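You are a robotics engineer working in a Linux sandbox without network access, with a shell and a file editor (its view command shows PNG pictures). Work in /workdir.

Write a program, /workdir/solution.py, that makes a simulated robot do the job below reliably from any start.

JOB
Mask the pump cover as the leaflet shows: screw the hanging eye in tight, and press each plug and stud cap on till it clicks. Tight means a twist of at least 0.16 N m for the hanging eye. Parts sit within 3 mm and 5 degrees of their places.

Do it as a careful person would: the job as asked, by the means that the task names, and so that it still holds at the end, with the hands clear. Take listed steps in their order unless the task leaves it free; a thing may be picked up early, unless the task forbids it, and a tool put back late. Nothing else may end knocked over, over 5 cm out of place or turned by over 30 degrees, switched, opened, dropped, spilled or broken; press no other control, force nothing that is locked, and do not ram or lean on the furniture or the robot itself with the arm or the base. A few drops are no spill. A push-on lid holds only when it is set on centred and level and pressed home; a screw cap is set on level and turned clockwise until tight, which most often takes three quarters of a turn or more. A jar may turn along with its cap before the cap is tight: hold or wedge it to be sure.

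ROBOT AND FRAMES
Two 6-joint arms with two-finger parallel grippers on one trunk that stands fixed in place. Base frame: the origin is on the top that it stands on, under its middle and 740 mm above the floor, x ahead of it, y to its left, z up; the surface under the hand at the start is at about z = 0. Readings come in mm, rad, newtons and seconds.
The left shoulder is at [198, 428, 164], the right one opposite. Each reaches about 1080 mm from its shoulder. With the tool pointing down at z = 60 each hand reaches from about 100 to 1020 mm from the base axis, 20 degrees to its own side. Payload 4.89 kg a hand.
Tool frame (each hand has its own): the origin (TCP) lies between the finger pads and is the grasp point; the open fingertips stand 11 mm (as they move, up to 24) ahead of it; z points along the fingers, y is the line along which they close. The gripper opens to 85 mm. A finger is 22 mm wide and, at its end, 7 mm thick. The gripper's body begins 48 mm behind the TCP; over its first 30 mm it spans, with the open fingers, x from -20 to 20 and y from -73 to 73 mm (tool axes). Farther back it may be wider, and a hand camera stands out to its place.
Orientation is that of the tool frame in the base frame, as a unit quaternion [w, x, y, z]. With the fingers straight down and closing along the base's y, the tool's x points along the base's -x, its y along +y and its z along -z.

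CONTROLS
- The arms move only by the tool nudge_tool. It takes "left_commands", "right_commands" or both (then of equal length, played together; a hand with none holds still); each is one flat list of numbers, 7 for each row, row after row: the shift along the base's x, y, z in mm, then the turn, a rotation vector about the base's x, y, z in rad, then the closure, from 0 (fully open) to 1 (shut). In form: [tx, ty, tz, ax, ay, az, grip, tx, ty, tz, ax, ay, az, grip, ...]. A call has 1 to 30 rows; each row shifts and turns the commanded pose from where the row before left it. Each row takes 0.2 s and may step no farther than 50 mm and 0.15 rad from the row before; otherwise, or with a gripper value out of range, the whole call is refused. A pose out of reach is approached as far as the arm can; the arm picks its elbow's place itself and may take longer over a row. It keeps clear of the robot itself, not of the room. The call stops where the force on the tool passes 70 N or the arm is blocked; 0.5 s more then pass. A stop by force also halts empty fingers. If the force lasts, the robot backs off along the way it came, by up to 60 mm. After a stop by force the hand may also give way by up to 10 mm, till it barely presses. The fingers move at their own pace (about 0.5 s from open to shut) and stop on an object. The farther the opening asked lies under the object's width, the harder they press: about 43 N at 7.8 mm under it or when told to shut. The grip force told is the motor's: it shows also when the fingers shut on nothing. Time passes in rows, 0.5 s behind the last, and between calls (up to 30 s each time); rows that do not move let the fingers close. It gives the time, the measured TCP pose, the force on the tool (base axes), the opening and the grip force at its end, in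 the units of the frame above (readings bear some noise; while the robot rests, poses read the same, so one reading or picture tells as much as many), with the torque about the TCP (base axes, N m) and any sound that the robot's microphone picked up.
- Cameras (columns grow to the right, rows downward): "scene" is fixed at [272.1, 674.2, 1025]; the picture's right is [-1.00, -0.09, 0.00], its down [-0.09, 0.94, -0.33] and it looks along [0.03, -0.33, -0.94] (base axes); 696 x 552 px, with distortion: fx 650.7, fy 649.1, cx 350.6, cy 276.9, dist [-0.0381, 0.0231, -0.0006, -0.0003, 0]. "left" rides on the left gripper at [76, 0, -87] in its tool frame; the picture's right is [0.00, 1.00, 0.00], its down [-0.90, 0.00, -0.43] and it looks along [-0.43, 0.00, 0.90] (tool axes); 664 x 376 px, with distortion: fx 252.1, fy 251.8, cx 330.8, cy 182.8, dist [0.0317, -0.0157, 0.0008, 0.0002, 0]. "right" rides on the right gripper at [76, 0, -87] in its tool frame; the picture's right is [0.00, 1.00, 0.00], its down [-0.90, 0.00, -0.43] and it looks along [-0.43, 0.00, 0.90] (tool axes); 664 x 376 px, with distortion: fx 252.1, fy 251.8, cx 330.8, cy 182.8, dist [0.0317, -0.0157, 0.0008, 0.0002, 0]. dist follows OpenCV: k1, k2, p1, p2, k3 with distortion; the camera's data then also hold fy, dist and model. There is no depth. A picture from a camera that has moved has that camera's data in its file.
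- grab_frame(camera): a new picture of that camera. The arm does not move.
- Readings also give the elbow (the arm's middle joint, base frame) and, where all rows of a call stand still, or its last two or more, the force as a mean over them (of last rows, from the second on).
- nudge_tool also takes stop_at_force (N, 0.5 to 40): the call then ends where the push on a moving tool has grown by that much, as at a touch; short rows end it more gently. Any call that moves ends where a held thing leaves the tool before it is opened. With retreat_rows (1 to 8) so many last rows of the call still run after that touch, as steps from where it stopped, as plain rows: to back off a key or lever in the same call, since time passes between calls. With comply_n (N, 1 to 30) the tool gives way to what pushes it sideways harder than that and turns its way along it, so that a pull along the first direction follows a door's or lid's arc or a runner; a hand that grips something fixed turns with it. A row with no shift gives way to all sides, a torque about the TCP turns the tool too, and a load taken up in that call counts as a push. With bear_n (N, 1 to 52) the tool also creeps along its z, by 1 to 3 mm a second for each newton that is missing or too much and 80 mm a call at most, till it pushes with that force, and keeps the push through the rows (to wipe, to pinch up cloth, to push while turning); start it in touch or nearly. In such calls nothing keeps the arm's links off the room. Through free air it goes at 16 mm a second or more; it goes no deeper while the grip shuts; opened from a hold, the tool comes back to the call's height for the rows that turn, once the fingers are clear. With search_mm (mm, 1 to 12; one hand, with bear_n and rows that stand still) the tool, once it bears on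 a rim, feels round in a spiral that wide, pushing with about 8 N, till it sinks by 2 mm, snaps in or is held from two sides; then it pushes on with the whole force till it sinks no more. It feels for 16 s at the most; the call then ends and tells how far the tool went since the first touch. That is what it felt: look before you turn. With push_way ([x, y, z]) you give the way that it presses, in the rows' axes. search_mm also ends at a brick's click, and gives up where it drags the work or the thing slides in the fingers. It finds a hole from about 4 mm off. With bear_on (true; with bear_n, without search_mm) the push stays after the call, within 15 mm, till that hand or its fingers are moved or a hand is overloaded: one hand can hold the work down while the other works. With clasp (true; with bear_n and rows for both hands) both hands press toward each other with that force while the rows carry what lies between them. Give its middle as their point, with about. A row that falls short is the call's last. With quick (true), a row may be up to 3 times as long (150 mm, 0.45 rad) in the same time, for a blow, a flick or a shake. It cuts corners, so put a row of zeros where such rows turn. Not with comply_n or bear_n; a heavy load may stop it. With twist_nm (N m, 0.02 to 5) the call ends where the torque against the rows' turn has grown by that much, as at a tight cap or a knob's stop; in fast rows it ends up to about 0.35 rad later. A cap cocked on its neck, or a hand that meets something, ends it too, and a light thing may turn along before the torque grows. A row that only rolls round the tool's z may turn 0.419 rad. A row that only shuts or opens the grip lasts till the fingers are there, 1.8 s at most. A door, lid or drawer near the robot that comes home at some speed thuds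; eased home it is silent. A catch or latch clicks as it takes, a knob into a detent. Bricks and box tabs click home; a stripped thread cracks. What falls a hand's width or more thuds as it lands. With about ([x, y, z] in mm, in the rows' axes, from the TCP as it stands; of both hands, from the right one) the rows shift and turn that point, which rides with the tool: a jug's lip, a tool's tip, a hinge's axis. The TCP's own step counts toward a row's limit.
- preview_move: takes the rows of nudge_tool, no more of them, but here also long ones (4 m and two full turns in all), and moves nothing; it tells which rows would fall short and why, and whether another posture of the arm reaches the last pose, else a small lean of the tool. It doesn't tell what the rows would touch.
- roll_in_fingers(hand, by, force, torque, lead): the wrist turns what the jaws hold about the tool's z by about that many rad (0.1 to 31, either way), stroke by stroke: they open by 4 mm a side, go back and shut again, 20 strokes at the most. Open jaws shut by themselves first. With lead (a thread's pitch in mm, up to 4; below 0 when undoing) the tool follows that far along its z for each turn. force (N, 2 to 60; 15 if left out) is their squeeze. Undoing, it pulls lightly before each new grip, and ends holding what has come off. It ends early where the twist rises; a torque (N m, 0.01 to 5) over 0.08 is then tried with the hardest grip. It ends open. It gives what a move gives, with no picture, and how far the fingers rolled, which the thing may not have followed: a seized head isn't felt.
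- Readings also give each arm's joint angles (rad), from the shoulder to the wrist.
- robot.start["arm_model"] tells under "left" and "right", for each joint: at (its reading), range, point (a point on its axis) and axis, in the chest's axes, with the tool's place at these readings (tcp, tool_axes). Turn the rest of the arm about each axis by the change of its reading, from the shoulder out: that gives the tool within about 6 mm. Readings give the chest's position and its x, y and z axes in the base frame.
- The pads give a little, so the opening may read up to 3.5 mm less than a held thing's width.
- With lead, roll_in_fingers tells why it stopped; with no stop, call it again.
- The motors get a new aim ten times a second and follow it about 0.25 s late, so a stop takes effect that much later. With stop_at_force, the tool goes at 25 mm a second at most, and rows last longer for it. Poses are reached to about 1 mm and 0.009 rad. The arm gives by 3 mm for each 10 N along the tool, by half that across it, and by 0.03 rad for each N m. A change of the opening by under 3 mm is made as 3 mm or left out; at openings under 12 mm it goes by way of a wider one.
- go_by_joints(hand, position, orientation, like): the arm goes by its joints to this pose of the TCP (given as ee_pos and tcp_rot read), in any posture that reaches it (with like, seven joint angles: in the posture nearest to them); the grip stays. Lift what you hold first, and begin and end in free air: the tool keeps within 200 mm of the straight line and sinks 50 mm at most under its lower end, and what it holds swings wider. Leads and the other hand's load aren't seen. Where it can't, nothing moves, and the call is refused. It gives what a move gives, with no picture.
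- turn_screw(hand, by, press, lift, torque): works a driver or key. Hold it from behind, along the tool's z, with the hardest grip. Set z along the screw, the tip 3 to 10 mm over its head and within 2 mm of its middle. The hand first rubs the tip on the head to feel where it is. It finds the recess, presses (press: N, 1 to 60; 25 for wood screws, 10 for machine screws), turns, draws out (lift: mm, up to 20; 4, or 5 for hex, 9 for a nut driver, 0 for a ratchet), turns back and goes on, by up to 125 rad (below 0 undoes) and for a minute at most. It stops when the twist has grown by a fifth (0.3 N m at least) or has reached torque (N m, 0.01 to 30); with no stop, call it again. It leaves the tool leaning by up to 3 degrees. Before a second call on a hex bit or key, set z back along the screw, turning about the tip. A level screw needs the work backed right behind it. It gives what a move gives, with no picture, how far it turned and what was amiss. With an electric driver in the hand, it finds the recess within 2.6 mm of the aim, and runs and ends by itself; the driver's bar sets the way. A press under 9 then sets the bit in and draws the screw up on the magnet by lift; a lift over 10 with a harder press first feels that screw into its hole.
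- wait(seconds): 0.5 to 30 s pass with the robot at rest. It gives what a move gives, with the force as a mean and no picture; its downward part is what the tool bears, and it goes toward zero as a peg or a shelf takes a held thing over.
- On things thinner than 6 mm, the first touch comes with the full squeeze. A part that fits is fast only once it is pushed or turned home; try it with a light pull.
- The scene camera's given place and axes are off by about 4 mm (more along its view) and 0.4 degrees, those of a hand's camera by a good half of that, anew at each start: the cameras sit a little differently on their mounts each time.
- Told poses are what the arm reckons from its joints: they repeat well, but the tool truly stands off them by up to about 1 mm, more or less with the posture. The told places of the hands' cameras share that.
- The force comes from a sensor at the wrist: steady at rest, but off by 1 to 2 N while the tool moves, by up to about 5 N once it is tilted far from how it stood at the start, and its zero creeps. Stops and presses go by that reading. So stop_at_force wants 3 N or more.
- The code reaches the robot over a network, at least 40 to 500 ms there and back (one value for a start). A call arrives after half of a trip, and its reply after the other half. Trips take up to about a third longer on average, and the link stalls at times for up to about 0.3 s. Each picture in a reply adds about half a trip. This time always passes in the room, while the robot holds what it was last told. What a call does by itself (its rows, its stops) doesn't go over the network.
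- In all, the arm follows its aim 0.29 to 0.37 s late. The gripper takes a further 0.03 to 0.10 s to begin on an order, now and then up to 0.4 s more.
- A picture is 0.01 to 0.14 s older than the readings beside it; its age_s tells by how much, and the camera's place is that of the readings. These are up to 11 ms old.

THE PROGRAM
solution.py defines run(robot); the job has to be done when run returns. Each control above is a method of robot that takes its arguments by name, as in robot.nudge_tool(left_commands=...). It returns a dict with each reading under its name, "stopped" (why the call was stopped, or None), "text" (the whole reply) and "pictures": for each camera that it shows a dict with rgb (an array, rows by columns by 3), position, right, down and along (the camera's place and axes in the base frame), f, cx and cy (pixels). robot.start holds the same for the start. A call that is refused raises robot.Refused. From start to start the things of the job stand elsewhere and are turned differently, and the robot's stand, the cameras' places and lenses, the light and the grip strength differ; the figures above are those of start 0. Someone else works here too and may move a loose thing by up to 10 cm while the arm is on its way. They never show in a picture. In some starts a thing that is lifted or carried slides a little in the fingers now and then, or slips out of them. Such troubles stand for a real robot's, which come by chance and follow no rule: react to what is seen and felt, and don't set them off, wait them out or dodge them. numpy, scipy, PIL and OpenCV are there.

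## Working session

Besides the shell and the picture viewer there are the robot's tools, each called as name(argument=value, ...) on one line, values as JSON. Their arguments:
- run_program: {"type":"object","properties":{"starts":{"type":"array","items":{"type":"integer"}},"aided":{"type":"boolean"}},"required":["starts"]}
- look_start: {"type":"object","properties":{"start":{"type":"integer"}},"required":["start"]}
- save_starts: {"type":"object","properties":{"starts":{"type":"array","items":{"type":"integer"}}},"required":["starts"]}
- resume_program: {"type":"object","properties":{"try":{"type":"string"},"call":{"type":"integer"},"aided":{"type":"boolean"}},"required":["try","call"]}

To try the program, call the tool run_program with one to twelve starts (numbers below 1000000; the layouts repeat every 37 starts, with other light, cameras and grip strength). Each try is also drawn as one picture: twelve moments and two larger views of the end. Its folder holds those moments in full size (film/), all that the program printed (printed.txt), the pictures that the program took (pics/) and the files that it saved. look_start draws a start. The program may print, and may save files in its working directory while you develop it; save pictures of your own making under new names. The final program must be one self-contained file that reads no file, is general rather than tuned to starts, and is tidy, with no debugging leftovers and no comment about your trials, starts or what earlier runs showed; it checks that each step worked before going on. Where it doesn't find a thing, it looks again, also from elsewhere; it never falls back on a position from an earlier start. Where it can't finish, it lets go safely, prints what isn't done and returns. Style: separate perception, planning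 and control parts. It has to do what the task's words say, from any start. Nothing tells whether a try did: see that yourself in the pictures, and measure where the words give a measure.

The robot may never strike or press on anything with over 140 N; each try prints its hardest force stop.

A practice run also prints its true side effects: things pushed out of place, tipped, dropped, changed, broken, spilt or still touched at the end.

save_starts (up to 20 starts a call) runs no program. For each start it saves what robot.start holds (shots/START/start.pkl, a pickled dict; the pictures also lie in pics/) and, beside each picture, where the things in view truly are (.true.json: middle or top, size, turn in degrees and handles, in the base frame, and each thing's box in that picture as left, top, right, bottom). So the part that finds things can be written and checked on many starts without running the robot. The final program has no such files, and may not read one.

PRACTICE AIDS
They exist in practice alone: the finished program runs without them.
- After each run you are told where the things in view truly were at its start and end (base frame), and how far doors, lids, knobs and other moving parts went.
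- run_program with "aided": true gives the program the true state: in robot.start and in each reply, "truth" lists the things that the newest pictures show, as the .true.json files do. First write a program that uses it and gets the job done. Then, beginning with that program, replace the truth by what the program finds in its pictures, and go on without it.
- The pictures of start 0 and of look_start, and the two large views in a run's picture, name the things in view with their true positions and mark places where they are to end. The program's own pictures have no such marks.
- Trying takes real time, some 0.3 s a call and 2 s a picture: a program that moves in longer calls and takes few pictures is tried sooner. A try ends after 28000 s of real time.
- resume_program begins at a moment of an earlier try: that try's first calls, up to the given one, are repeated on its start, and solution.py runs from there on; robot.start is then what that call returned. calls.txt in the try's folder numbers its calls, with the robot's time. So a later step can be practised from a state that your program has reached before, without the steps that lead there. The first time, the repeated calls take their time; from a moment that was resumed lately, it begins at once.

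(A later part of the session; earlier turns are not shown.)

```bash
cd /workdir; ls -la dev dev/src tmp | head -120; wc -l dev/src/*.py
```

```text
dev:
total 116
drwxr-xr-x 4 agent agent  4096 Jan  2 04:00 .
drwxr-xr-x 8 agent agent  4096 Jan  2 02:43 ..
drwxr-xr-x 2 agent agent  4096 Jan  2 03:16 __pycache__
-rw-r--r-- 1 agent agent   269 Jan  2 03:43 build.py
-rw-r--r-- 1 agent agent  1856 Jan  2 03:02 cov0.py
-rw-r--r-- 1 agent agent  2908 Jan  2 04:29 data.py
-rw-r--r-- 1 agent agent  1058 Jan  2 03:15 exp.py
-rw-r--r-- 1 agent agent  4470 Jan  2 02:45 lib0.py
-rw-r--r-- 1 agent agent 63842 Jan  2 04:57 sol.py
drwxr-xr-x 2 agent agent  4096 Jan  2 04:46 src
-rw-r--r-- 1 agent agent  1566 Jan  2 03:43 x_preview.py
-rw-r--r-- 1 agent agent   761 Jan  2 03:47 x_record.py
-rw-r--r-- 1 agent agent  1891 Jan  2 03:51 x_survey.py

dev/src:
total 88
drwxr-xr-x 2 agent agent  4096 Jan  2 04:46 .
drwxr-xr-x 4 agent agent  4096 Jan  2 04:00 ..
-rw-r--r-- 1 agent agent  5258 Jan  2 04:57 00_head.py
-rw-r--r-- 1 agent agent 11147 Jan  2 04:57 10_models.py
-rw-r--r-- 1 agent agent  5832 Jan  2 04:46 20_view.py
-rw-r--r-- 1 agent agent  8354 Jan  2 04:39 22_search.py
-rw-r--r-- 1 agent agent  8097 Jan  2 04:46 24_fit.py
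-rw-r--r-- 1 agent agent  6070 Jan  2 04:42 26_parts.py
-rw-r--r-- 1 agent agent  7697 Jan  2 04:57 30_motion.py
-rw-r--r-- 1 agent agent  6734 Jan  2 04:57 32_plan.py
-rw-r--r-- 1 agent agent  4653 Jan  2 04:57 40_arm.py

tmp:
total 317212
drwxr-xr-x 2 agent agent      4096 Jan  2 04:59 .
drwxr-xr-x 8 agent agent      4096 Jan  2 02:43 ..
-rw-r--r-- 1 agent agent   2188291 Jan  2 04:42 a.png
-rw-r--r-- 1 agent agent 318968238 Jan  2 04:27 bundle.pkl
-rw-r--r-- 1 agent agent      8762 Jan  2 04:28 cal.pkl
-rw-r--r-- 1 agent agent    833351 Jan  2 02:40 m0.jpg
-rw-r--r-- 1 agent agent    839504 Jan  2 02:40 m1.jpg
-rw-r--r-- 1 agent agent    834387 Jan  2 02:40 m2.jpg
-rw-r--r-- 1 agent agent    867839 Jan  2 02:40 m3.jpg
-rw-r--r-- 1 agent agent       502 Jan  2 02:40 mont.py
-rw-r--r-- 1 agent agent      2454 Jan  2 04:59 o1.txt
-rw-r--r-- 1 agent agent      2491 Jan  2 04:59 o2.txt
-rw-r--r-- 1 agent agent      1256 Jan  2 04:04 p1.py
-rw-r--r-- 1 agent agent      1154 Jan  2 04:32 p10.py
-rw-r--r-- 1 agent agent      1122 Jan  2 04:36 p11.py
-rw-r--r-- 1 agent agent       912 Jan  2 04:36 p12.py
-rw-r--r-- 1 agent agent       485 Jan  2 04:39 p13.py
-rw-r--r-- 1 agent agent       750 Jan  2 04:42 p14.py
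-rw-r--r-- 1 agent agent      1269 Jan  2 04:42 p15.py
-rw-r--r-- 1 agent agent      2436 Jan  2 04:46 p16.py
-rw-r--r-- 1 agent agent       934 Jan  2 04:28 p2.py
-rw-r--r-- 1 agent agent       398 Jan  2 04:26 p3.py
-rw-r--r-- 1 agent agent      1287 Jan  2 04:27 p4.py
-rw-r--r-- 1 agent agent      1970 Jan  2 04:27 p5.py
-rw-r--r-- 1 agent agent       448 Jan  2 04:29 p6.py
-rw-r--r-- 1 agent agent      1054 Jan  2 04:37 p7.py
-rw-r--r-- 1 agent agent       170 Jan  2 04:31 p8.py
-rw-r--r-- 1 agent agent       860 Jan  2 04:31 p9.py
-rwxr-xr-x 1 agent agent       255 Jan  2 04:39 par.sh
-rw-r--r-- 1 agent agent      1418 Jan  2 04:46 parts0.pkl
-rw-r--r-- 1 agent agent      1418 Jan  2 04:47 parts1.pkl
-rw-r--r-- 1 agent agent      1418 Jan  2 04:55 parts10.pkl
-rw-r--r-- 1 agent agent      1418 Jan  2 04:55 parts11.pkl
-rw-r--r-- 1 agent agent      1418 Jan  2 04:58 parts12.pkl
-rw-r--r-- 1 agent agent      1256 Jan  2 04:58 parts13.pkl
-rw-r--r-- 1 agent agent      1418 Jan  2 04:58 parts14.pkl
-rw-r--r-- 1 agent agent      1418 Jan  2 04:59 parts15.pkl
-rw-r--r-- 1 agent agent      1418 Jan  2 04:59 parts16.pkl
-rw-r--r-- 1 agent agent      1256 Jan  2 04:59 parts17.pkl
-rw-r--r-- 1 agent agent      1418 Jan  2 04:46 parts18.pkl
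-rw-r--r-- 1 agent agent      1418 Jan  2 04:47 parts19.pkl
-rw-r--r-- 1 agent agent      1418 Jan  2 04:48 parts2.pkl
-rw-r--r-- 1 agent agent      1418 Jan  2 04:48 parts20.pkl
-rw-r--r-- 1 agent agent      1418 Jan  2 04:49 parts21.pkl
-rw-r--r-- 1 agent agent      1418 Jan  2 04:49 parts22.pkl
-rw-r--r-- 1 agent agent      1418 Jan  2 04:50 parts23.pkl
-rw-r--r-- 1 agent agent      1418 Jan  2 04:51 parts24.pkl
-rw-r--r-- 1 agent agent      1418 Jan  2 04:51 parts25.pkl
-rw-r--r-- 1 agent agent      1418 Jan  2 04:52 parts26.pkl
-rw-r--r-- 1 agent agent      1418 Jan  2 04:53 parts27.pkl
-rw-r--r-- 1 agent agent      1418 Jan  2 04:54 parts28.pkl
-rw-r--r-- 1 agent agent      1418 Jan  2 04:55 parts29.pkl
-rw-r--r-- 1 agent agent      1418 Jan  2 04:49 parts3.pkl
-rw-r--r-- 1 agent agent      1418 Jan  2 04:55 parts30.pkl
-rw-r--r-- 1 agent agent      1418 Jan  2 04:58 parts32.pkl
-rw-r--r-- 1 agent agent      1418 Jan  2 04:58 parts33.pkl
-rw-r--r-- 1 agent agent      1418 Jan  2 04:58 parts34.pkl
-rw-r--r-- 1 agent agent      1418 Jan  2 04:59 parts35.pkl
-rw-r--r-- 1 agent agent      1418 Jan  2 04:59 parts36.pkl
-rw-r--r-- 1 agent agent      1418 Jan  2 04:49 parts4.pkl
-rw-r--r-- 1 agent agent      1418 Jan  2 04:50 parts5.pkl
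-rw-r--r-- 1 agent agent      1418 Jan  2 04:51 parts6.pkl
-rw-r--r-- 1 agent agent      1418 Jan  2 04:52 parts7.pkl
-rw-r--r-- 1 agent agent      1418 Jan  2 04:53 parts8.pkl
-rw-r--r-- 1 agent agent      1418 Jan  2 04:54 parts9.pkl
-rw-r--r-- 1 agent agent       627 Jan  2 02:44 sheet.py
-rw-r--r-- 1 agent agent       946 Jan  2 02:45 t1.py
-rw-r--r-- 1 agent agent      1054 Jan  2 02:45 t2.py
-rw-r--r-- 1 agent agent      2961 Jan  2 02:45 t3.py
-rw-r--r-- 1 agent agent      2610 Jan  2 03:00 t4.py
-rw-r--r-- 1 agent agent      1266 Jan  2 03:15 t5.py
-rw-r--r-- 1 agent agent       856 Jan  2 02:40 truth.py
  167 dev/src/00_head.py
  211 dev/src/10_models.py
  113 dev/src/20_view.py
  176 dev/src/22_search.py
  158 dev/src/24_fit.py
  112 dev/src/26_parts.py
  147 dev/src/30_motion.py
  130 dev/src/32_plan.py
  118 dev/src/40_arm.py
 1332 total
```

```bash
cd /workdir; cat dev/src/00_head.py dev/src/10_models.py
```

```text
"""Mask a pump cover: hanging eye, large plug, two small plugs, four stud caps, in that order.

The arm nearer to the cover looks the bench over with its hand camera, and calibrates that camera
on the cover. It takes each part with a slanted hand, turns it upright and stands it in its seat.
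Then it comes from above, to screw the eye tight or to press a plug or cap till it snaps.
Lengths are in mm and angles in rad; places are in the base frame unless said otherwise.
"""
from dataclasses import dataclass, field, replace
from functools import cached_property, lru_cache
from itertools import product

import cv2
import numpy as np
from numpy.linalg import norm
from scipy.ndimage import map_coordinates
from scipy.optimize import least_squares
from scipy.spatial.transform import Rotation

# ======================================================================================
# Geometry
# ======================================================================================

EX, EY, UP = np.eye(3)
rad = np.radians


def unit(v):
    v = np.asarray(v, float)
    return v / np.maximum(norm(v, axis=-1, keepdims=True), 1e-12)


def dot(a, b):
    return (a * b).sum(-1)


def turn(vector):
    return Rotation.from_rotvec(vector).as_matrix()


def turn_vector(matrix):
    return Rotation.from_matrix(matrix).as_rotvec()


def heading(azimuth):
    return np.stack([np.cos(azimuth), np.sin(azimuth), np.zeros_like(azimuth, float)], -1)


def azimuth_of(v):
    return float(np.arctan2(v[1], v[0]))


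def angle_between(a, b):
    return float(np.arccos(np.clip(unit(a) @ unit(b), -1, 1)))


def around(count):
    return np.arange(count) * 2 * np.pi / count


def at_height(point, z):
    return np.array([point[0], point[1], z], float)


def axes_from(z, y=None):
    """Axes with the given z, and with y as near as may be to the given one (level if none)."""
    z = unit(z)
    if y is None:
        y = np.cross(UP, z) if abs(z[2]) < 0.999 else EY
    x = unit(np.cross(y, z))
    return np.column_stack([x, np.cross(z, x), z])


def pointing_down(azimuth, tilt=0.0):
    """Tool axes with the camera's side toward azimuth; a positive tilt swings the fingers that way."""
    return axes_from(-UP, np.cross(-UP, heading(azimuth))) @ turn(EY * tilt)


@dataclass(frozen=True, eq=False)
class Pose:
    """A place with axes, or a row of many."""
    p: np.ndarray
    R: np.ndarray = field(default_factory=lambda: np.eye(3))

    @staticmethod
    def row(poses):
        return Pose(np.reshape([pose.p for pose in poses], (-1, 3)), np.reshape([pose.R for pose in poses], (-1, 3, 3)))

    def __getitem__(self, index):
        return Pose(self.p[index], self.R[index])

    def __matmul__(self, other):
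        return Pose(self.p + (self.R @ other.p[..., None])[..., 0], self.R @ other.R)

    def __call__(self, points):
        return np.asarray(points, float) @ self.R.T + self.p

    def local(self, points):
        return (np.asarray(points, float) - self.p) @ self.R

    def inverse(self):
        back = np.swapaxes(self.R, -1, -2)
        return Pose(-(back @ self.p[..., None])[..., 0], back)

    def shifted(self, shift):
        return Pose(self.p + shift, self.R)

    def stepped(self, step):
        """Moved by a shift and a turn vector, both along its own axes."""
        return self @ Pose(np.asarray(step[:3], float), turn(step[3:6]))

    def toward(self, other, share):
        swing = turn_vector(other.R @ self.R.T)
        return Pose(self.p + share * (other.p - self.p), turn(share * swing) @ self.R)

    def gap(self, other):
        return norm(other.p - self.p), norm(turn_vector(other.R @ self.R.T))

    @property
    def axis(self):
        return self.R[..., 2]


def flat_pose(x, y, yaw, z=0.0):
    return Pose(np.array([x, y, z], float), turn(UP * yaw))


def prism_distance(local, half, radius):
    q = np.abs(local) - half
    side = (np.hypot(np.maximum(q[..., 0], 0), np.maximum(q[..., 1], 0))
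            + np.minimum(np.maximum(q[..., 0], q[..., 1]), 0) - radius)
    return np.hypot(np.maximum(side, 0), np.maximum(q[..., 2], 0)) + np.minimum(np.maximum(side, q[..., 2]), 0)


@dataclass(frozen=True, eq=False)
class Solid:
    """A prism along its own z with a rounded rectangle as its section: a box, a rod or a plate."""
    pose: Pose
    half: tuple
    radius: float = 0.0

    def moved(self, pose):
        return Solid(pose @ self.pose, self.half, self.radius)

    def distance(self, points):
        return prism_distance(self.pose.local(points), self.half, self.radius)

    @cached_property
    def corners(self):
        rim = [np.sign(d) * self.half + self.radius * d for d in heading(around(12) + 0.1)]
        return self.pose([p + UP * z for p in rim for z in (-self.half[2], self.half[2])])


def box(xs, ys, zs, radius=0.0):
    spans = np.array([xs, ys, zs], float)
    half = np.abs(spans[:, 1] - spans[:, 0]) / 2 - [radius, radius, 0]
    return Solid(Pose(spans.mean(1)), tuple(half), radius)


def rod(start, end, radius):
    start, end = np.asarray(start, float), np.asarray(end, float)
    return Solid(Pose((start + end) / 2, axes_from(end - start)), (0, 0, norm(end - start) / 2), radius)


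def pillar(x, y, top, radius):
    return rod((x, y, 0), (x, y, top), radius)


# ======================================================================================
# Shapes of the things and of the robot
# ======================================================================================

@dataclass(frozen=True)
class Kind:
    """A sort of part. Its z axis points up when it is fitted; its origin is its (ring's) middle."""
    name: str
    profile: tuple      # (height, radius) from the lower end up
    colour: str
    rest_slope: float = 0.0     # of its axis, as it lies on its side
    rest_height: float = 0.0    # of its origin, as it lies on its side

    @property
    def foot(self):
        return -self.profile[0][0]

    @property
    def top(self):
        return RING_RADIUS + RING_TUBE if self is EYE else self.profile[-1][0]

    def radius_at(self, height):
        return float(np.interp(height, *np.transpose(self.profile)))


RING_RADIUS, RING_TUBE = 14.0, 3.9      # the eye's ring lies in its own y-z plane
THREAD_PITCH = 1.25
EYE = Kind("hanging eye", ((-35, 4), (-22.1, 4), (-22, 10), (-19, 9.6), (-16, 7.8), (-14, 5.5)), "steel", rad(-10), 6.6)
LARGE_PLUG = Kind("large plug", ((-16.5, 14.3), (16.5, 19.0)), "red", rad(8), 16.5)
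SMALL_PLUG = Kind("small plug", ((-15.4, 5.45), (15.4, 9.55)), "blue", rad(7.6), 7.4)
CAP = Kind("stud cap", ((-14.25, 6.85), (11.0, 6.85), (14.25, 4.85)), "green", 0.0, 7.0)
CAP_SEAM = 6.5      # the height of a thin dark line round the cap
COLOURED = (LARGE_PLUG, SMALL_PLUG, CAP)


@dataclass(frozen=True)
class Seat:
    """Where a part goes, in the cover's frame."""
    kind: Kind
    mouth: tuple    # the middle of the bore's rim or of the stud's tip
    depth: float    # how far past the mouth the part's lower end comes by its own weight
    entry: float    # how far the hand leads it in


STUDS = [(x, y) for x in (-86, 86) for y in (-51, 51)]
SEATS = ([Seat(EYE, (0, 52, 30), 7.0, 6.0), Seat(LARGE_PLUG, (0, -12, 50), 12.5, 9.0)]
         + [Seat(SMALL_PLUG, (x, 0, 38), 10.5, 7.0) for x in (-68, 68)]
         + [Seat(CAP, (x, y, 35), 18.3, 9.0) for x, y in STUDS])

# The cover's machined edges as (x, y, z, radius), and its plate as (half length, half width, height).
COVER_CIRCLES = ([(0, -12, 50, r) for r in (16.4, 29.4)] + [(0, 52, 30, r) for r in (3.3, 11.5)]
                 + [(x, 0, 38, r) for x in (-68, 68) for r in (6.8, 15.0)] + [(x, y, 15, 10.1) for x, y in STUDS])
COVER_BORES = COVER_CIRCLES[0:8:2]
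COVER_PLATE = (109.5, 74.5, 11.5)
COVER_BOSSES = [pillar(0, -12, 50, 29), pillar(0, 52, 30, 11), pillar(-68, 0, 38, 14.5), pillar(68, 0, 38, 14.5)]
COVER_STUDS = [pillar(x, y, 35, 4) for x, y in STUDS]
COVER_SOLIDS = ([box((-110, 110), (-75, 75), (0, 12), 16), box((-68, 68), (-5, 5), (0, 26))]
                + COVER_BOSSES + COVER_STUDS + [pillar(x, y, 15, 10) for x, y in STUDS])

# The leaflet's sheet leans back toward its own +y; its origin is the middle of its foot.
SHEET_HALF_WIDTH, SHEET_RISE = 210.0, np.array([0, 134.0, 265.0])
LEAFLET_SOLIDS = [Solid(Pose(SHEET_RISE / 2, axes_from(SHEET_RISE)), (1, SHEET_HALF_WIDTH, norm(SHEET_RISE) / 2), 6),
                  box((-200, 200), (70, 195), (0, 130)), box((-200, 200), (20, 195), (0, 30))]

# The wooden holders as (half length, half width, height), with their holes or pegs as (x, y, radius).
BLOCK, BLOCK_HOLES = (65.0, 62.5, 21.0), [(-35, -25, 16.5), (-35, 35, 4.5), (30, -30, 7.5), (30, 30, 7.5)]
BOARD, BOARD_PEGS = (60.0, 60.0, 12.0), [(x, y, 3) for x in (-30, 30) for y in (-30, 30)]
BLOCK_SOLIDS = [box((-BLOCK[0], BLOCK[0]), (-BLOCK[1], BLOCK[1]), (0, BLOCK[2]))]
BOARD_SOLIDS = ([box((-BOARD[0], BOARD[0]), (-BOARD[1], BOARD[1]), (0, BOARD[2]))]
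                + [pillar(x, y, 21, r) for x, y, r in BOARD_PEGS])

BENCH = box((-3000, 3000), (-3000, 3000), (-100, 0))
POST_SOLIDS = [pillar(0, 0, 50, 53), box((-105, 62), (-45, 45), (45, 105), 25), rod((-15, 0, 60), (-170, 0, 1000), 28)]

FULL_OPENING = 85.3
PAD_HALF_WIDTH = 11.0
CAMERA_IN_TOOL = Pose(np.array([76.0, 0, -87.0]), axes_from((-0.4305, 0, 0.9026), (-0.9026, 0, -0.4305)))
CAMERA_SLANT = rad(25.5)


def tip_reach(opening):
    """How far the fingertips stand ahead of the TCP; they swing on links of 57 mm."""
    return 24.3 - 57.15 * (1 - np.sqrt(1 - (opening / 114.3 - 0.094) ** 2))


@lru_cache(maxsize=None)
def finger_solids(opening):
    """What the fingers hide from the hand's camera, in the tool frame."""
    tip, solids = tip_reach(opening), []
    for side in (-1, 1):
        inner = side * opening / 2
        solids += [box((-11, 11), (inner, inner + side * 7.5), (tip - 38, tip)),
                   box((-8, 8), (inner + side * 7, inner + side * 14), (tip - 38, tip - 1)),
                   box((-15, 15), (inner + side, inner + side * 27), (tip - 54, tip - 32))]
        for root, thick in ((14, 11), (58 + opening / 9, 11)):
            link = rod((0, inner + side * (10 if root < 20 else 22), tip - 42), (0, side * root, -66), thick)
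            solids.append(replace(link, half=(0, 9, link.half[2])))
    return solids + [box((-20, 20), (-42, 42), (-70, -52))]


@lru_cache(maxsize=None)
def hand_balls(opening):
    """The hand as balls (x, y, z, radius) in the tool frame: tight at the pads, generous farther back."""
    tip, balls = tip_reach(opening), []
    for side in (-1, 1):
        inner = opening / 2
        balls += [(x, side * (inner + y), tip - z, 0) for x in np.linspace(-11, 11, 7) for y in (0, 3.5, 7)
                  for z in (0, 3.5, 7, 11, 15, 20, 26, 32) if abs(x) == 11 or y != 3.5 or z == 0]
        balls += [(x, side * (inner + 9.5), tip - z, 4) for x in (-4, 4) for z in (10, 15, 20, 26, 32)]
        balls += [(x, side * (inner + y), tip - 45, 13) for x in (-5, 5) for y in (8, 18)]
        for share in (0.33, 0.66, 1):
            y, z = (inner + 18) * (1 - share) + (54 + opening / 7) * share, (tip - 45) * (1 - share) - (62 + opening / 4) * share
            balls += [(x, side * y, z, 14) for x in (-7, 7)]
        balls += [(0, side * 18, -70, 26), (-44, side * 8, -92, 18), (-44, side * 8, -109, 18)]
    balls += [(0, 0, -z, 45) for z in (118, 145, 175, 205, 240)] + [(84, 0, -98, 26), (55, 0, -113, 14)]
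    return np.array(balls, float)


@lru_cache(maxsize=None)
def part_balls(kind):
    """A part as balls (x, y, z, radius) in its own frame."""
    low, high = kind.profile[0][0], kind.profile[-1][0]
    heights = np.linspace(low + kind.radius_at(low), high - kind.radius_at(high), 6)
    balls = [(0, 0, h, kind.radius_at(h)) for h in heights]
    if kind is EYE:
        balls += [(0, RING_RADIUS * c, RING_RADIUS * s, RING_TUBE) for c, s, _ in heading(around(20))]
    return np.array(balls, float)


@dataclass(eq=False)
class Part:
    kind: Kind
    pose: Pose
    support: float = 0.0    # how well the pictures bear this pose out, from 0 to 1

    def solids(self):
        pose, kind = self.pose, self.kind
        if kind is EYE:
            pieces = [((-RING_TUBE, 0, 0), (RING_TUBE, 0, 0), kind.top), (-22 * UP, -15 * UP, 10), (-35 * UP, -22 * UP, 4)]
        else:
            cuts = np.linspace(-kind.foot, kind.top, 2 if kind is CAP else 4)
            pieces = [(a * UP, b * UP, max(kind.radius_at(a), kind.radius_at(b))) for a, b in zip(cuts, cuts[1:])]
        return [rod(*piece).moved(pose) for piece in pieces]


class Chain:
    """Kinematics of one arm, with the elbow up and the wrist ahead. The left arm mirrors the right."""
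    UPPER, FORE, OFFSET, WRIST, TOOL = 425.0, 392.0, 134.0, 100.0, 242.1

    def __init__(self, side, start):
        model = start["arm_model"][side]
        self.shoulder = np.add(model["point"][0], start["chest position"])
        self.mirror = np.array([1.0, 1.0 if side == "right" else -1.0, 1.0])
        self.limits = np.delete(model["range"], 2, axis=0) + [0.06, -0.06]
        self.limits[4] = 0.4, np.pi - 0.4

    def frames(self, q):
        """For rows of joint angles: the tool's poses, and each link as (start, end, radius)."""
        pan, lift, bend, pitch, yaw, roll = np.atleast_2d(q).T[..., None]
        ahead = heading(pan[:, 0])
        side = np.cross(UP, ahead)
        elbow = self.UPPER * (np.sin(lift) * ahead + np.cos(lift) * UP)
        wrist = elbow + self.FORE * (np.sin(lift + bend) * ahead + np.cos(lift + bend) * UP)
        dip = lift + bend - pitch
        out = np.cos(dip) * ahead - np.sin(dip) * UP
        z = np.sin(yaw) * np.cross(side, out) + np.cos(yaw) * side
        x = -np.cos(roll) * out - np.sin(roll) * np.cross(z, out)
        knee = wrist + self.OFFSET * side
        hub = knee + self.WRIST * out
        links = [(0 * side - 150 * UP, 0 * side - 90 * UP, 72), (0 * side - 90 * UP, 0 * side + 20 * UP, 62),
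                 (0 * side, 158 * side, 62), (138 * side, elbow + 138 * side, 54), (elbow + 150 * side, elbow, 60),
                 (elbow + 7 * side, wrist + 7 * side, 42), (wrist - 13 * side, knee, 44),
                 (knee - 10 * out, hub + 10 * out, 44), (hub - 20 * z, hub, 44)]
        m = self.mirror
        axes = np.stack([x, np.cross(z, x), z], -1) * m[:, None] * m
        links = [(self.shoulder + a * m, self.shoulder + b * m, r) for a, b, r in links]
        return Pose(self.shoulder + (hub + self.TOOL * z) * m, axes), links

    def pose(self, q):
        return self.frames(q)[0][0]

    def joints(self, pose):
        """The joint angles for a tool pose or a row of them, whatever their limits. Out of reach the elbow is straight."""
        m = self.mirror
        x, _, z = np.moveaxis(pose.R * m[:, None] * m, -1, 0)
        hub = (pose.p - self.shoulder) * m - self.TOOL * z
        pan = np.arctan2(hub[..., 1], hub[..., 0]) - np.arcsin(self.OFFSET / np.maximum(norm(hub[..., :2], axis=-1), self.OFFSET))
        ahead = heading(pan)
        dip = np.arctan2(-dot(z, ahead), -z[..., 2])
        out = np.cos(dip)[..., None] * ahead - np.sin(dip)[..., None] * UP
        wrist = hub - self.WRIST * out
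        reach, rise = dot(wrist, ahead), wrist[..., 2]
        bend = np.arccos(np.clip((reach ** 2 + rise ** 2 - self.UPPER ** 2 - self.FORE ** 2) / (2 * self.UPPER * self.FORE), -1, 1))
        lift = np.arctan2(reach, rise) - np.arctan2(self.FORE * np.sin(bend), self.UPPER + self.FORE * np.cos(bend))
        yaw = np.arccos(np.clip(dot(z, np.cross(UP, ahead)), -1, 1))
        return np.stack([pan, lift, bend, lift + bend - dip, yaw, np.arctan2(-dot(x, np.cross(z, out)), -dot(x, out))], -1)

    def allowed(self, q):
        """Which rows of joint angles lie within the limits and clear of the singular postures."""
        q = np.atleast_2d(q)
        lift, fore = q[:, 1], q[:, 1] + q[:, 2]
        ahead = self.UPPER * np.sin(lift) + self.FORE * np.sin(fore) + self.WRIST * np.cos(fore - q[:, 3])
        return ((q >= self.limits[:, 0]) & (q <= self.limits[:, 1])).all(1) & (ahead > 70) & (q[:, 2] > 0.3)

    def solids(self, q):
        tools, links = self.frames(q)
        hand = [box((-60, 105), (-80, 80), (-125, -55)), box((-22, 22), (-80, 80), (-55, 25)), rod(-242 * UP, -120 * UP, 45)]
        return ([rod(a[0] - r * unit(b[0] - a[0]), b[0] + r * unit(b[0] - a[0]), r) for a, b, r in links]
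                + [solid.moved(tools[0]) for solid in hand])
```

```bash
cd /workdir; cat dev/src/30_motion.py dev/src/32_plan.py
```

```text
# ======================================================================================
# Planning: free space
# ======================================================================================

class Failure(Exception):
    """A step that did not work out."""


class Space:
    """Tells where one arm can go among given solids, with a given opening and maybe a part in hand.

    Rooms are least distances, one for each of a row of poses; they are capped, and below zero in a collision.
    """
    LINK_MARGIN, SELF_MARGIN, CAP = 15.0, 36.0, 40.0

    def __init__(self, chain, solids, opening, held=None):
        self.chain, self.solids, self.opening = chain, solids, opening
        self.poses = Pose.row([solid.pose for solid in solids])
        self.halves, self.radii = np.array([solid.half for solid in solids]), np.array([solid.radius for solid in solids])
        self.hand = hand_balls(round(opening))
        if held is not None:
            balls = part_balls(held.kind)
            self.hand = np.vstack([self.hand, np.c_[held.pose(balls[:, :3]), balls[:, 3]]])

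    def _room(self, points, radii, cap=CAP):
        room, middles = np.full(len(points), cap), points.mean(1)
        spans = (norm(points - middles[:, None], axis=-1) + radii).max(1)
        local = np.einsum("nsi,sij->nsj", middles[:, None] - self.poses.p, self.poses.R)
        near = prism_distance(local, self.halves, self.radii) - spans[:, None] < cap
        for k in np.flatnonzero(near.any(0)):
            room[near[:, k]] = np.minimum(room[near[:, k]], (self.solids[k].distance(points[near[:, k]]) - radii).min(1))
        return room

    @staticmethod
    def _placed(tools, balls):
        return tools.p[:, None] + balls[:, :3] @ np.swapaxes(tools.R, 1, 2), balls[:, 3]

    def pad_room(self, tools, cap=CAP):
        return self._room(*self._placed(tools, self.hand[self.hand[:, 2] > -15]), cap)

    def body_room(self, tools, cap=CAP):
        return self._room(*self._placed(tools, self.hand[self.hand[:, 2] <= -15]), cap)

    def hand_room(self, tools, cap=CAP):
        return np.minimum(self.pad_room(tools, cap), self.body_room(tools, cap))

    def link_room(self, q):
        """The room of the arm's links beyond their margins, from the solids and from each other."""
        tools, links = self.chain.frames(q)

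        def string(chosen):
            shares = [np.linspace(0, 1, 2 + int(norm(b[0] - a[0]) / 40))[:, None] for a, b, _ in chosen]
            return (np.concatenate([a[:, None] + s * (b - a)[:, None] for (a, b, _), s in zip(chosen, shares)], 1),
                    np.concatenate([np.full(len(s), r) for (_, _, r), s in zip(chosen, shares)]))

        def off_link(link, points, radii):
            a, b, radius = link
            along = (b - a)[:, None]
            share = np.clip(dot(points - a[:, None], along) / dot(along, along), 0, 1)
            return (norm(points - a[:, None] - share[..., None] * along, axis=-1) - radii - radius).min(1)

        hand = self._placed(tools, self.hand[(self.hand[:, 3] >= 4) & (self.hand[:, 2] > -180)])
        gaps = [off_link(link, *hand) for link in links[:6]] + [off_link(link, *string(links[6:])) for link in links[:4]]
        room = np.minimum(self._room(*string(links[2:])) - self.LINK_MARGIN, np.min(gaps, 0) - self.SELF_MARGIN)
        return np.where(self.chain.allowed(q), room, -100.0)

    def room(self, q):
        """The room of the whole arm, for rows of joint angles."""
        links = self.link_room(q)
        return np.minimum(self.hand_room(self.chain.frames(q)[0]), np.where(links < 0, links, np.inf))

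    def shaft_room(self, tools, height):
        """The room of the whole arm as the tool goes from each pose straight up by a height."""
        low, high = self.chain.joints(tools), self.chain.joints(tools.shifted(UP * height))
        room = np.where(np.abs(high - low).max(1) < 1.5, self.hand_room(tools, 15.0), -100.0)
        for q in (low, high, self.chain.joints(tools.shifted(UP * height / 3))):
            if (room > 0).any():
                room[room > 0] = np.minimum(room[room > 0], self.room(q[room > 0]))
        return room

    def _free(self, a, b, margin):
        """Whether the straight way in joint space keeps the margin, which tapers off at tight ends."""
        count = 2 + int(np.abs(b - a).max() / 0.05)
        shares = np.linspace(0, 1, count)
        if count > 12 and self.room(a + shares[3:-3:4, None] * (b - a)).min() < min(0, *self.room([a, b])) - 1:
            return False
        room = self.room(a + shares[:, None] * (b - a))
        steps = np.arange(count)
        wanted = np.minimum(margin, np.minimum(room[0] - 1 + 2 * steps, room[-1] - 1 + 2 * steps[::-1]))
        return bool((room >= wanted).all())

    def route(self, start, goal, margin=15.0):
        """Joint waypoints from start to goal: straight if free, else the shortest found by one or two detours."""
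        if self._free(start, goal, margin):
            return [start, goal]
        rng = np.random.default_rng(0)
        vias = []
        for spread in np.repeat([0.15, 0.3, 0.5, 0.8], 60):
            via = start + rng.uniform(-0.1, 1.1, 6 if spread > 0.2 else 1) * (goal - start) + rng.normal(0, spread, 6) * [0.7, 0.6, 0.6, 0.7, 0.5, 1]
            vias.append(via - [0, 0.1, 0.3, 0.4, 0, 0] * rng.uniform(0, 1.5, 1))
        vias = np.array(vias)
        vias = vias[self.room(vias) > margin]
        vias = vias[np.argsort(norm(vias - start, axis=1) + norm(vias - goal, axis=1))]
        from_start, to_goal = [], []
        for via in vias[:60]:
            first, second = self._free(start, via, margin), self._free(via, goal, margin)
            if first and second:
                return [start, via, goal]
            from_start += [via] * first
            to_goal += [via] * second
        for a, b in product(from_start[:8], to_goal[:8]):
            if self._free(a, b, margin):
                return [start, a, b, goal]
        raise Failure("no free way for the arm")


def camera_pose(place, axes):
    """The tool pose with these axes that brings the camera to a place."""
    return Pose(place - axes @ CAMERA_IN_TOOL.p, axes)


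def viewpoints(space, start, target, distance, count, variety=0.0):
    """Joint angles from which the camera sees a target, over the fingertips, from well spread directions.

    With variety the hand is also turned differently from view to view.
    """
    options = list(product(around(12), rad([-12, 18, 48]), (-0.45, 0, 0.45), (1, 1.3, 1.7)))
    axes, farther = np.array([pointing_down(*option[:2]) for option in options]), np.array(options)[:, 3]
    offsets = np.array([R @ [-0.3, aside, 0.954] * distance * far for R, (_, _, aside, far) in zip(axes, options)])
    joints = space.chain.joints(camera_pose(target - offsets, axes))
    lines = target - offsets[:, None] * np.linspace(0.2, 1, 12)[:, None]
    hidden = np.min([solid.distance(lines).min(1) for solid in space.solids + space.chain.solids(start)[:2]], 0) < 8
    merit = np.where(space.room(joints) > 20, 0.0, -np.inf) - 0.6 * (farther - 1) - 1.5 * hidden
    sights, chosen = unit(offsets), []
    for _ in range(count):
        gain = merit - 0.08 * np.abs(joints - (joints[chosen[-1]] if chosen else start)).max(1)
        if chosen:
            gain += np.arccos(np.clip(sights @ sights[chosen].T, -1, 1)).min(1).clip(0, 0.7)
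            gain += variety * norm(axes[:, None] - axes[chosen], axis=(2, 3)).min(1)
        else:
            gain -= np.arccos(-sights[:, 2].clip(-1, 1))
        if not np.isfinite(gain.max()):
            raise Failure("no place to look from")
        chosen.append(int(gain.argmax()))
    return list(joints[chosen])


# ======================================================================================
# Planning: grasps, and places for the part in hand
# ======================================================================================

CLEARANCE = 1.2     # that the fingers keep from what a part rests on
HOVER = 45.0        # above a grasp or a place; the hand comes and goes straight up and down by this much
RELEASE = 10.0      # by how much the fingers open to let go
MOST_SLANT = rad(77)
TILTS = rad([0, 12, 24, 32, 39, 45, 50])
GRIP_HEIGHTS = {LARGE_PLUG: (12,), SMALL_PLUG: (9, 12), CAP: (3, 6.5)}


@dataclass(frozen=True, eq=False)
class Pinch:
    """A line through a part along which the pads can hold it."""
    point: np.ndarray
    across: np.ndarray
    width: float
    merit: float = 0.0


@dataclass(frozen=True, eq=False)
class Grasp:
    tool: Pose
    held: Part      # with its pose in the tool frame
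    width: float
    opening: float
    merit: float


@dataclass(frozen=True, eq=False)
class Placing:
    tool: Pose
    opening: float
    merit: float
    seat: Seat = None   # None for a place on the bench


def pinches(part):
    kind, pose = part.kind, part.pose
    found = [Pinch(pose(UP * (kind.top - kind.foot) / 2), pose.axis, kind.top + kind.foot, -2)]
    if kind is EYE:
        found += [Pinch(pose.p, pose.R @ [0, np.cos(swing), np.sin(swing)], 2 * kind.top, -3 * abs(swing))
                  for swing in rad([0, -22, 22, -45, 45])]
        highest = unit(UP - pose.R[:, 0] * pose.R[2, 0])
        found += [Pinch(pose.p + 7 * highest, pose.R[:, 0], 2 * RING_TUBE, 1)]
    else:
        standing = abs(pose.axis[2]) > 0.95
        lines = unit(np.cross(heading(around(24)[:12]) if standing else UP[None], pose.axis))
        width = 2 * max(radius for _, radius in kind.profile)
        found += [Pinch(pose(UP * height), line, width) for line in lines for height in GRIP_HEIGHTS[kind]]
    return [pinch for pinch in found if abs(pinch.across[2]) < 0.65]


def raised_clear(spaces, tools, way):
    """Tool poses, moved along way as far as the pads need for their clearance."""
    for _ in range(3):
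        lack = CLEARANCE - np.min([space.pad_room(tools, CLEARANCE) for space in spaces], 0)
        tools = tools.shifted(np.outer(lack, way))
    return tools


def grasps(chain, solids, part):
    """The grasps of a part that have room among the solids, best first."""
    solids, found = solids + (part.solids()[1:] if part.kind is EYE else []), []
    for pinch, gap in product(pinches(part), (6.0, 3.0)):
        opened, shut = Space(chain, solids, pinch.width + 2 * gap), Space(chain, solids, pinch.width)
        tip, down = tip_reach(pinch.width), unit(pinch.across * pinch.across[2] - UP)
        turns = [axes_from(down, side * pinch.across) @ turn(EY * tilt) for side in (-1, 1) for tilt in np.r_[TILTS, -TILTS[1:]]]
        tools = Pose.row([Pose(pinch.point - axes @ [x, 0, tip - 8], axes) for axes in turns for x in (0, -3, 3, -6, 6)])
        tools = raised_clear([opened, shut], tools, -down)
        x, _, z = (tools.inverse() @ Pose(pinch.point)).p.T
        overlap = np.minimum(PAD_HALF_WIDTH - np.abs(x), tip - z)
        free = np.minimum(opened.hand_room(tools, CLEARANCE), shut.hand_room(tools, CLEARANCE)) > CLEARANCE - 0.3
        merits = np.where(free & (overlap > 2.5), np.minimum(overlap, 4) + 0.15 * overlap, -np.inf).reshape(len(turns), -1)
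        tools, merits = tools[merits.argmax(1) + np.arange(len(turns)) * merits.shape[1]], merits.max(1)
        merits += pinch.merit + 0.4 * gap + 0.2 * opened.body_room(tools, 10.0) - 0.5 * np.arccos(-tools.axis[:, 2].clip(-1, 1))
        for k in np.flatnonzero(np.isfinite(merits) & (opened.shaft_room(tools, HOVER) > CLEARANCE - 0.3)):
            held = replace(part, pose=tools[k].inverse() @ part.pose)
            found.append(Grasp(tools[k], held, pinch.width, opened.opening, merits[k]))
    return sorted(found, key=lambda grasp: -grasp.merit)


def seated_pose(cover, seat, depth, yaw=0.0):
    """A part, upright, with its lower end that far past the mouth of its seat."""
    return cover @ Pose(np.add(seat.mouth, UP * (seat.kind.foot - depth)), turn(UP * yaw))


def slant_of(held):
    """By how much the hand leans when the part in it stands upright."""
    return angle_between(held.pose.axis, -UP)


def seatings(chain, solids, held, width, cover, seats):
    """The ways to stand the part in hand in one of the seats, best first."""
    if slant_of(held) > MOST_SLANT:
        return []
    space, options = Space(chain, solids, width + RELEASE), list(product(seats, around(24)))
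    tools = Pose.row([seated_pose(cover, seat, seat.entry, yaw) for seat, yaw in options]) @ held.pose.inverse()
    room = space.shaft_room(tools, HOVER)
    merits = 0.5 * np.minimum(room, 4) + 0.2 * space.body_room(tools, 12.0) + 0.05 * space.link_room(chain.joints(tools)).clip(0, 20)
    return [Placing(tools[k], space.opening, merits[k], options[k][0]) for k in np.argsort(-merits) if room[k] > 1.5]


def layings(chain, solids, held, width, spots):
    """Ways to put the part in hand down at one of the spots, with where it then rests; the first spots first."""
    kind, space, bare = held.kind, Space(chain, solids, width + RELEASE), Space(chain, [BENCH], width + RELEASE)
    rests = [lying_pose(kind, np.zeros(3), 0.0) @ Pose(np.zeros(3), turn(UP * spin)) for spin in around(2 if kind is EYE else 36)]
    rests = Pose.row(rests + [Pose(UP * kind.foot)] * (kind is LARGE_PLUG))
    tools = rests.shifted(UP) @ held.pose.inverse()
    falls = np.maximum(CLEARANCE - bare.hand_room(tools), 0)
    best = np.argmin(falls + 10 * tools.axis[:, 2] + 10 * np.abs(tools.R[:, 2, 1]) - 10 * rests.axis[:, 2])
    for spot in spots if falls[best] < 25 else []:
        shifts = Pose.row([Pose(at_height(spot, 0), turn(UP * yaw)) for yaw in around(12)])
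        there = shifts @ tools[best].shifted(UP * falls[best])
        roomy = (space.shaft_room(there, HOVER) > CLEARANCE - 0.3) & (space.link_room(chain.joints(there)) > 10)
        for k in np.flatnonzero(roomy):
            yield Placing(there[k], space.opening, 0.0), Part(kind, shifts[k] @ rests[best])


def direct_grasps(chain, solids, candidates, cover, seats):
    """Those of the grasps from which the part can be stood in a seat, best first."""
    merits = {}
    for grasp in [grasp for grasp in candidates if slant_of(grasp.held) <= MOST_SLANT][:24]:
        placings = seatings(chain, solids, grasp.held, grasp.width, cover, seats)
        if placings:
            merits[grasp] = grasp.merit + placings[0].merit + 0.04 * min(len(placings), 12) - 2 * max(slant_of(grasp.held) - 1, 0)
    return sorted(merits, key=lambda grasp: -merits[grasp])
```

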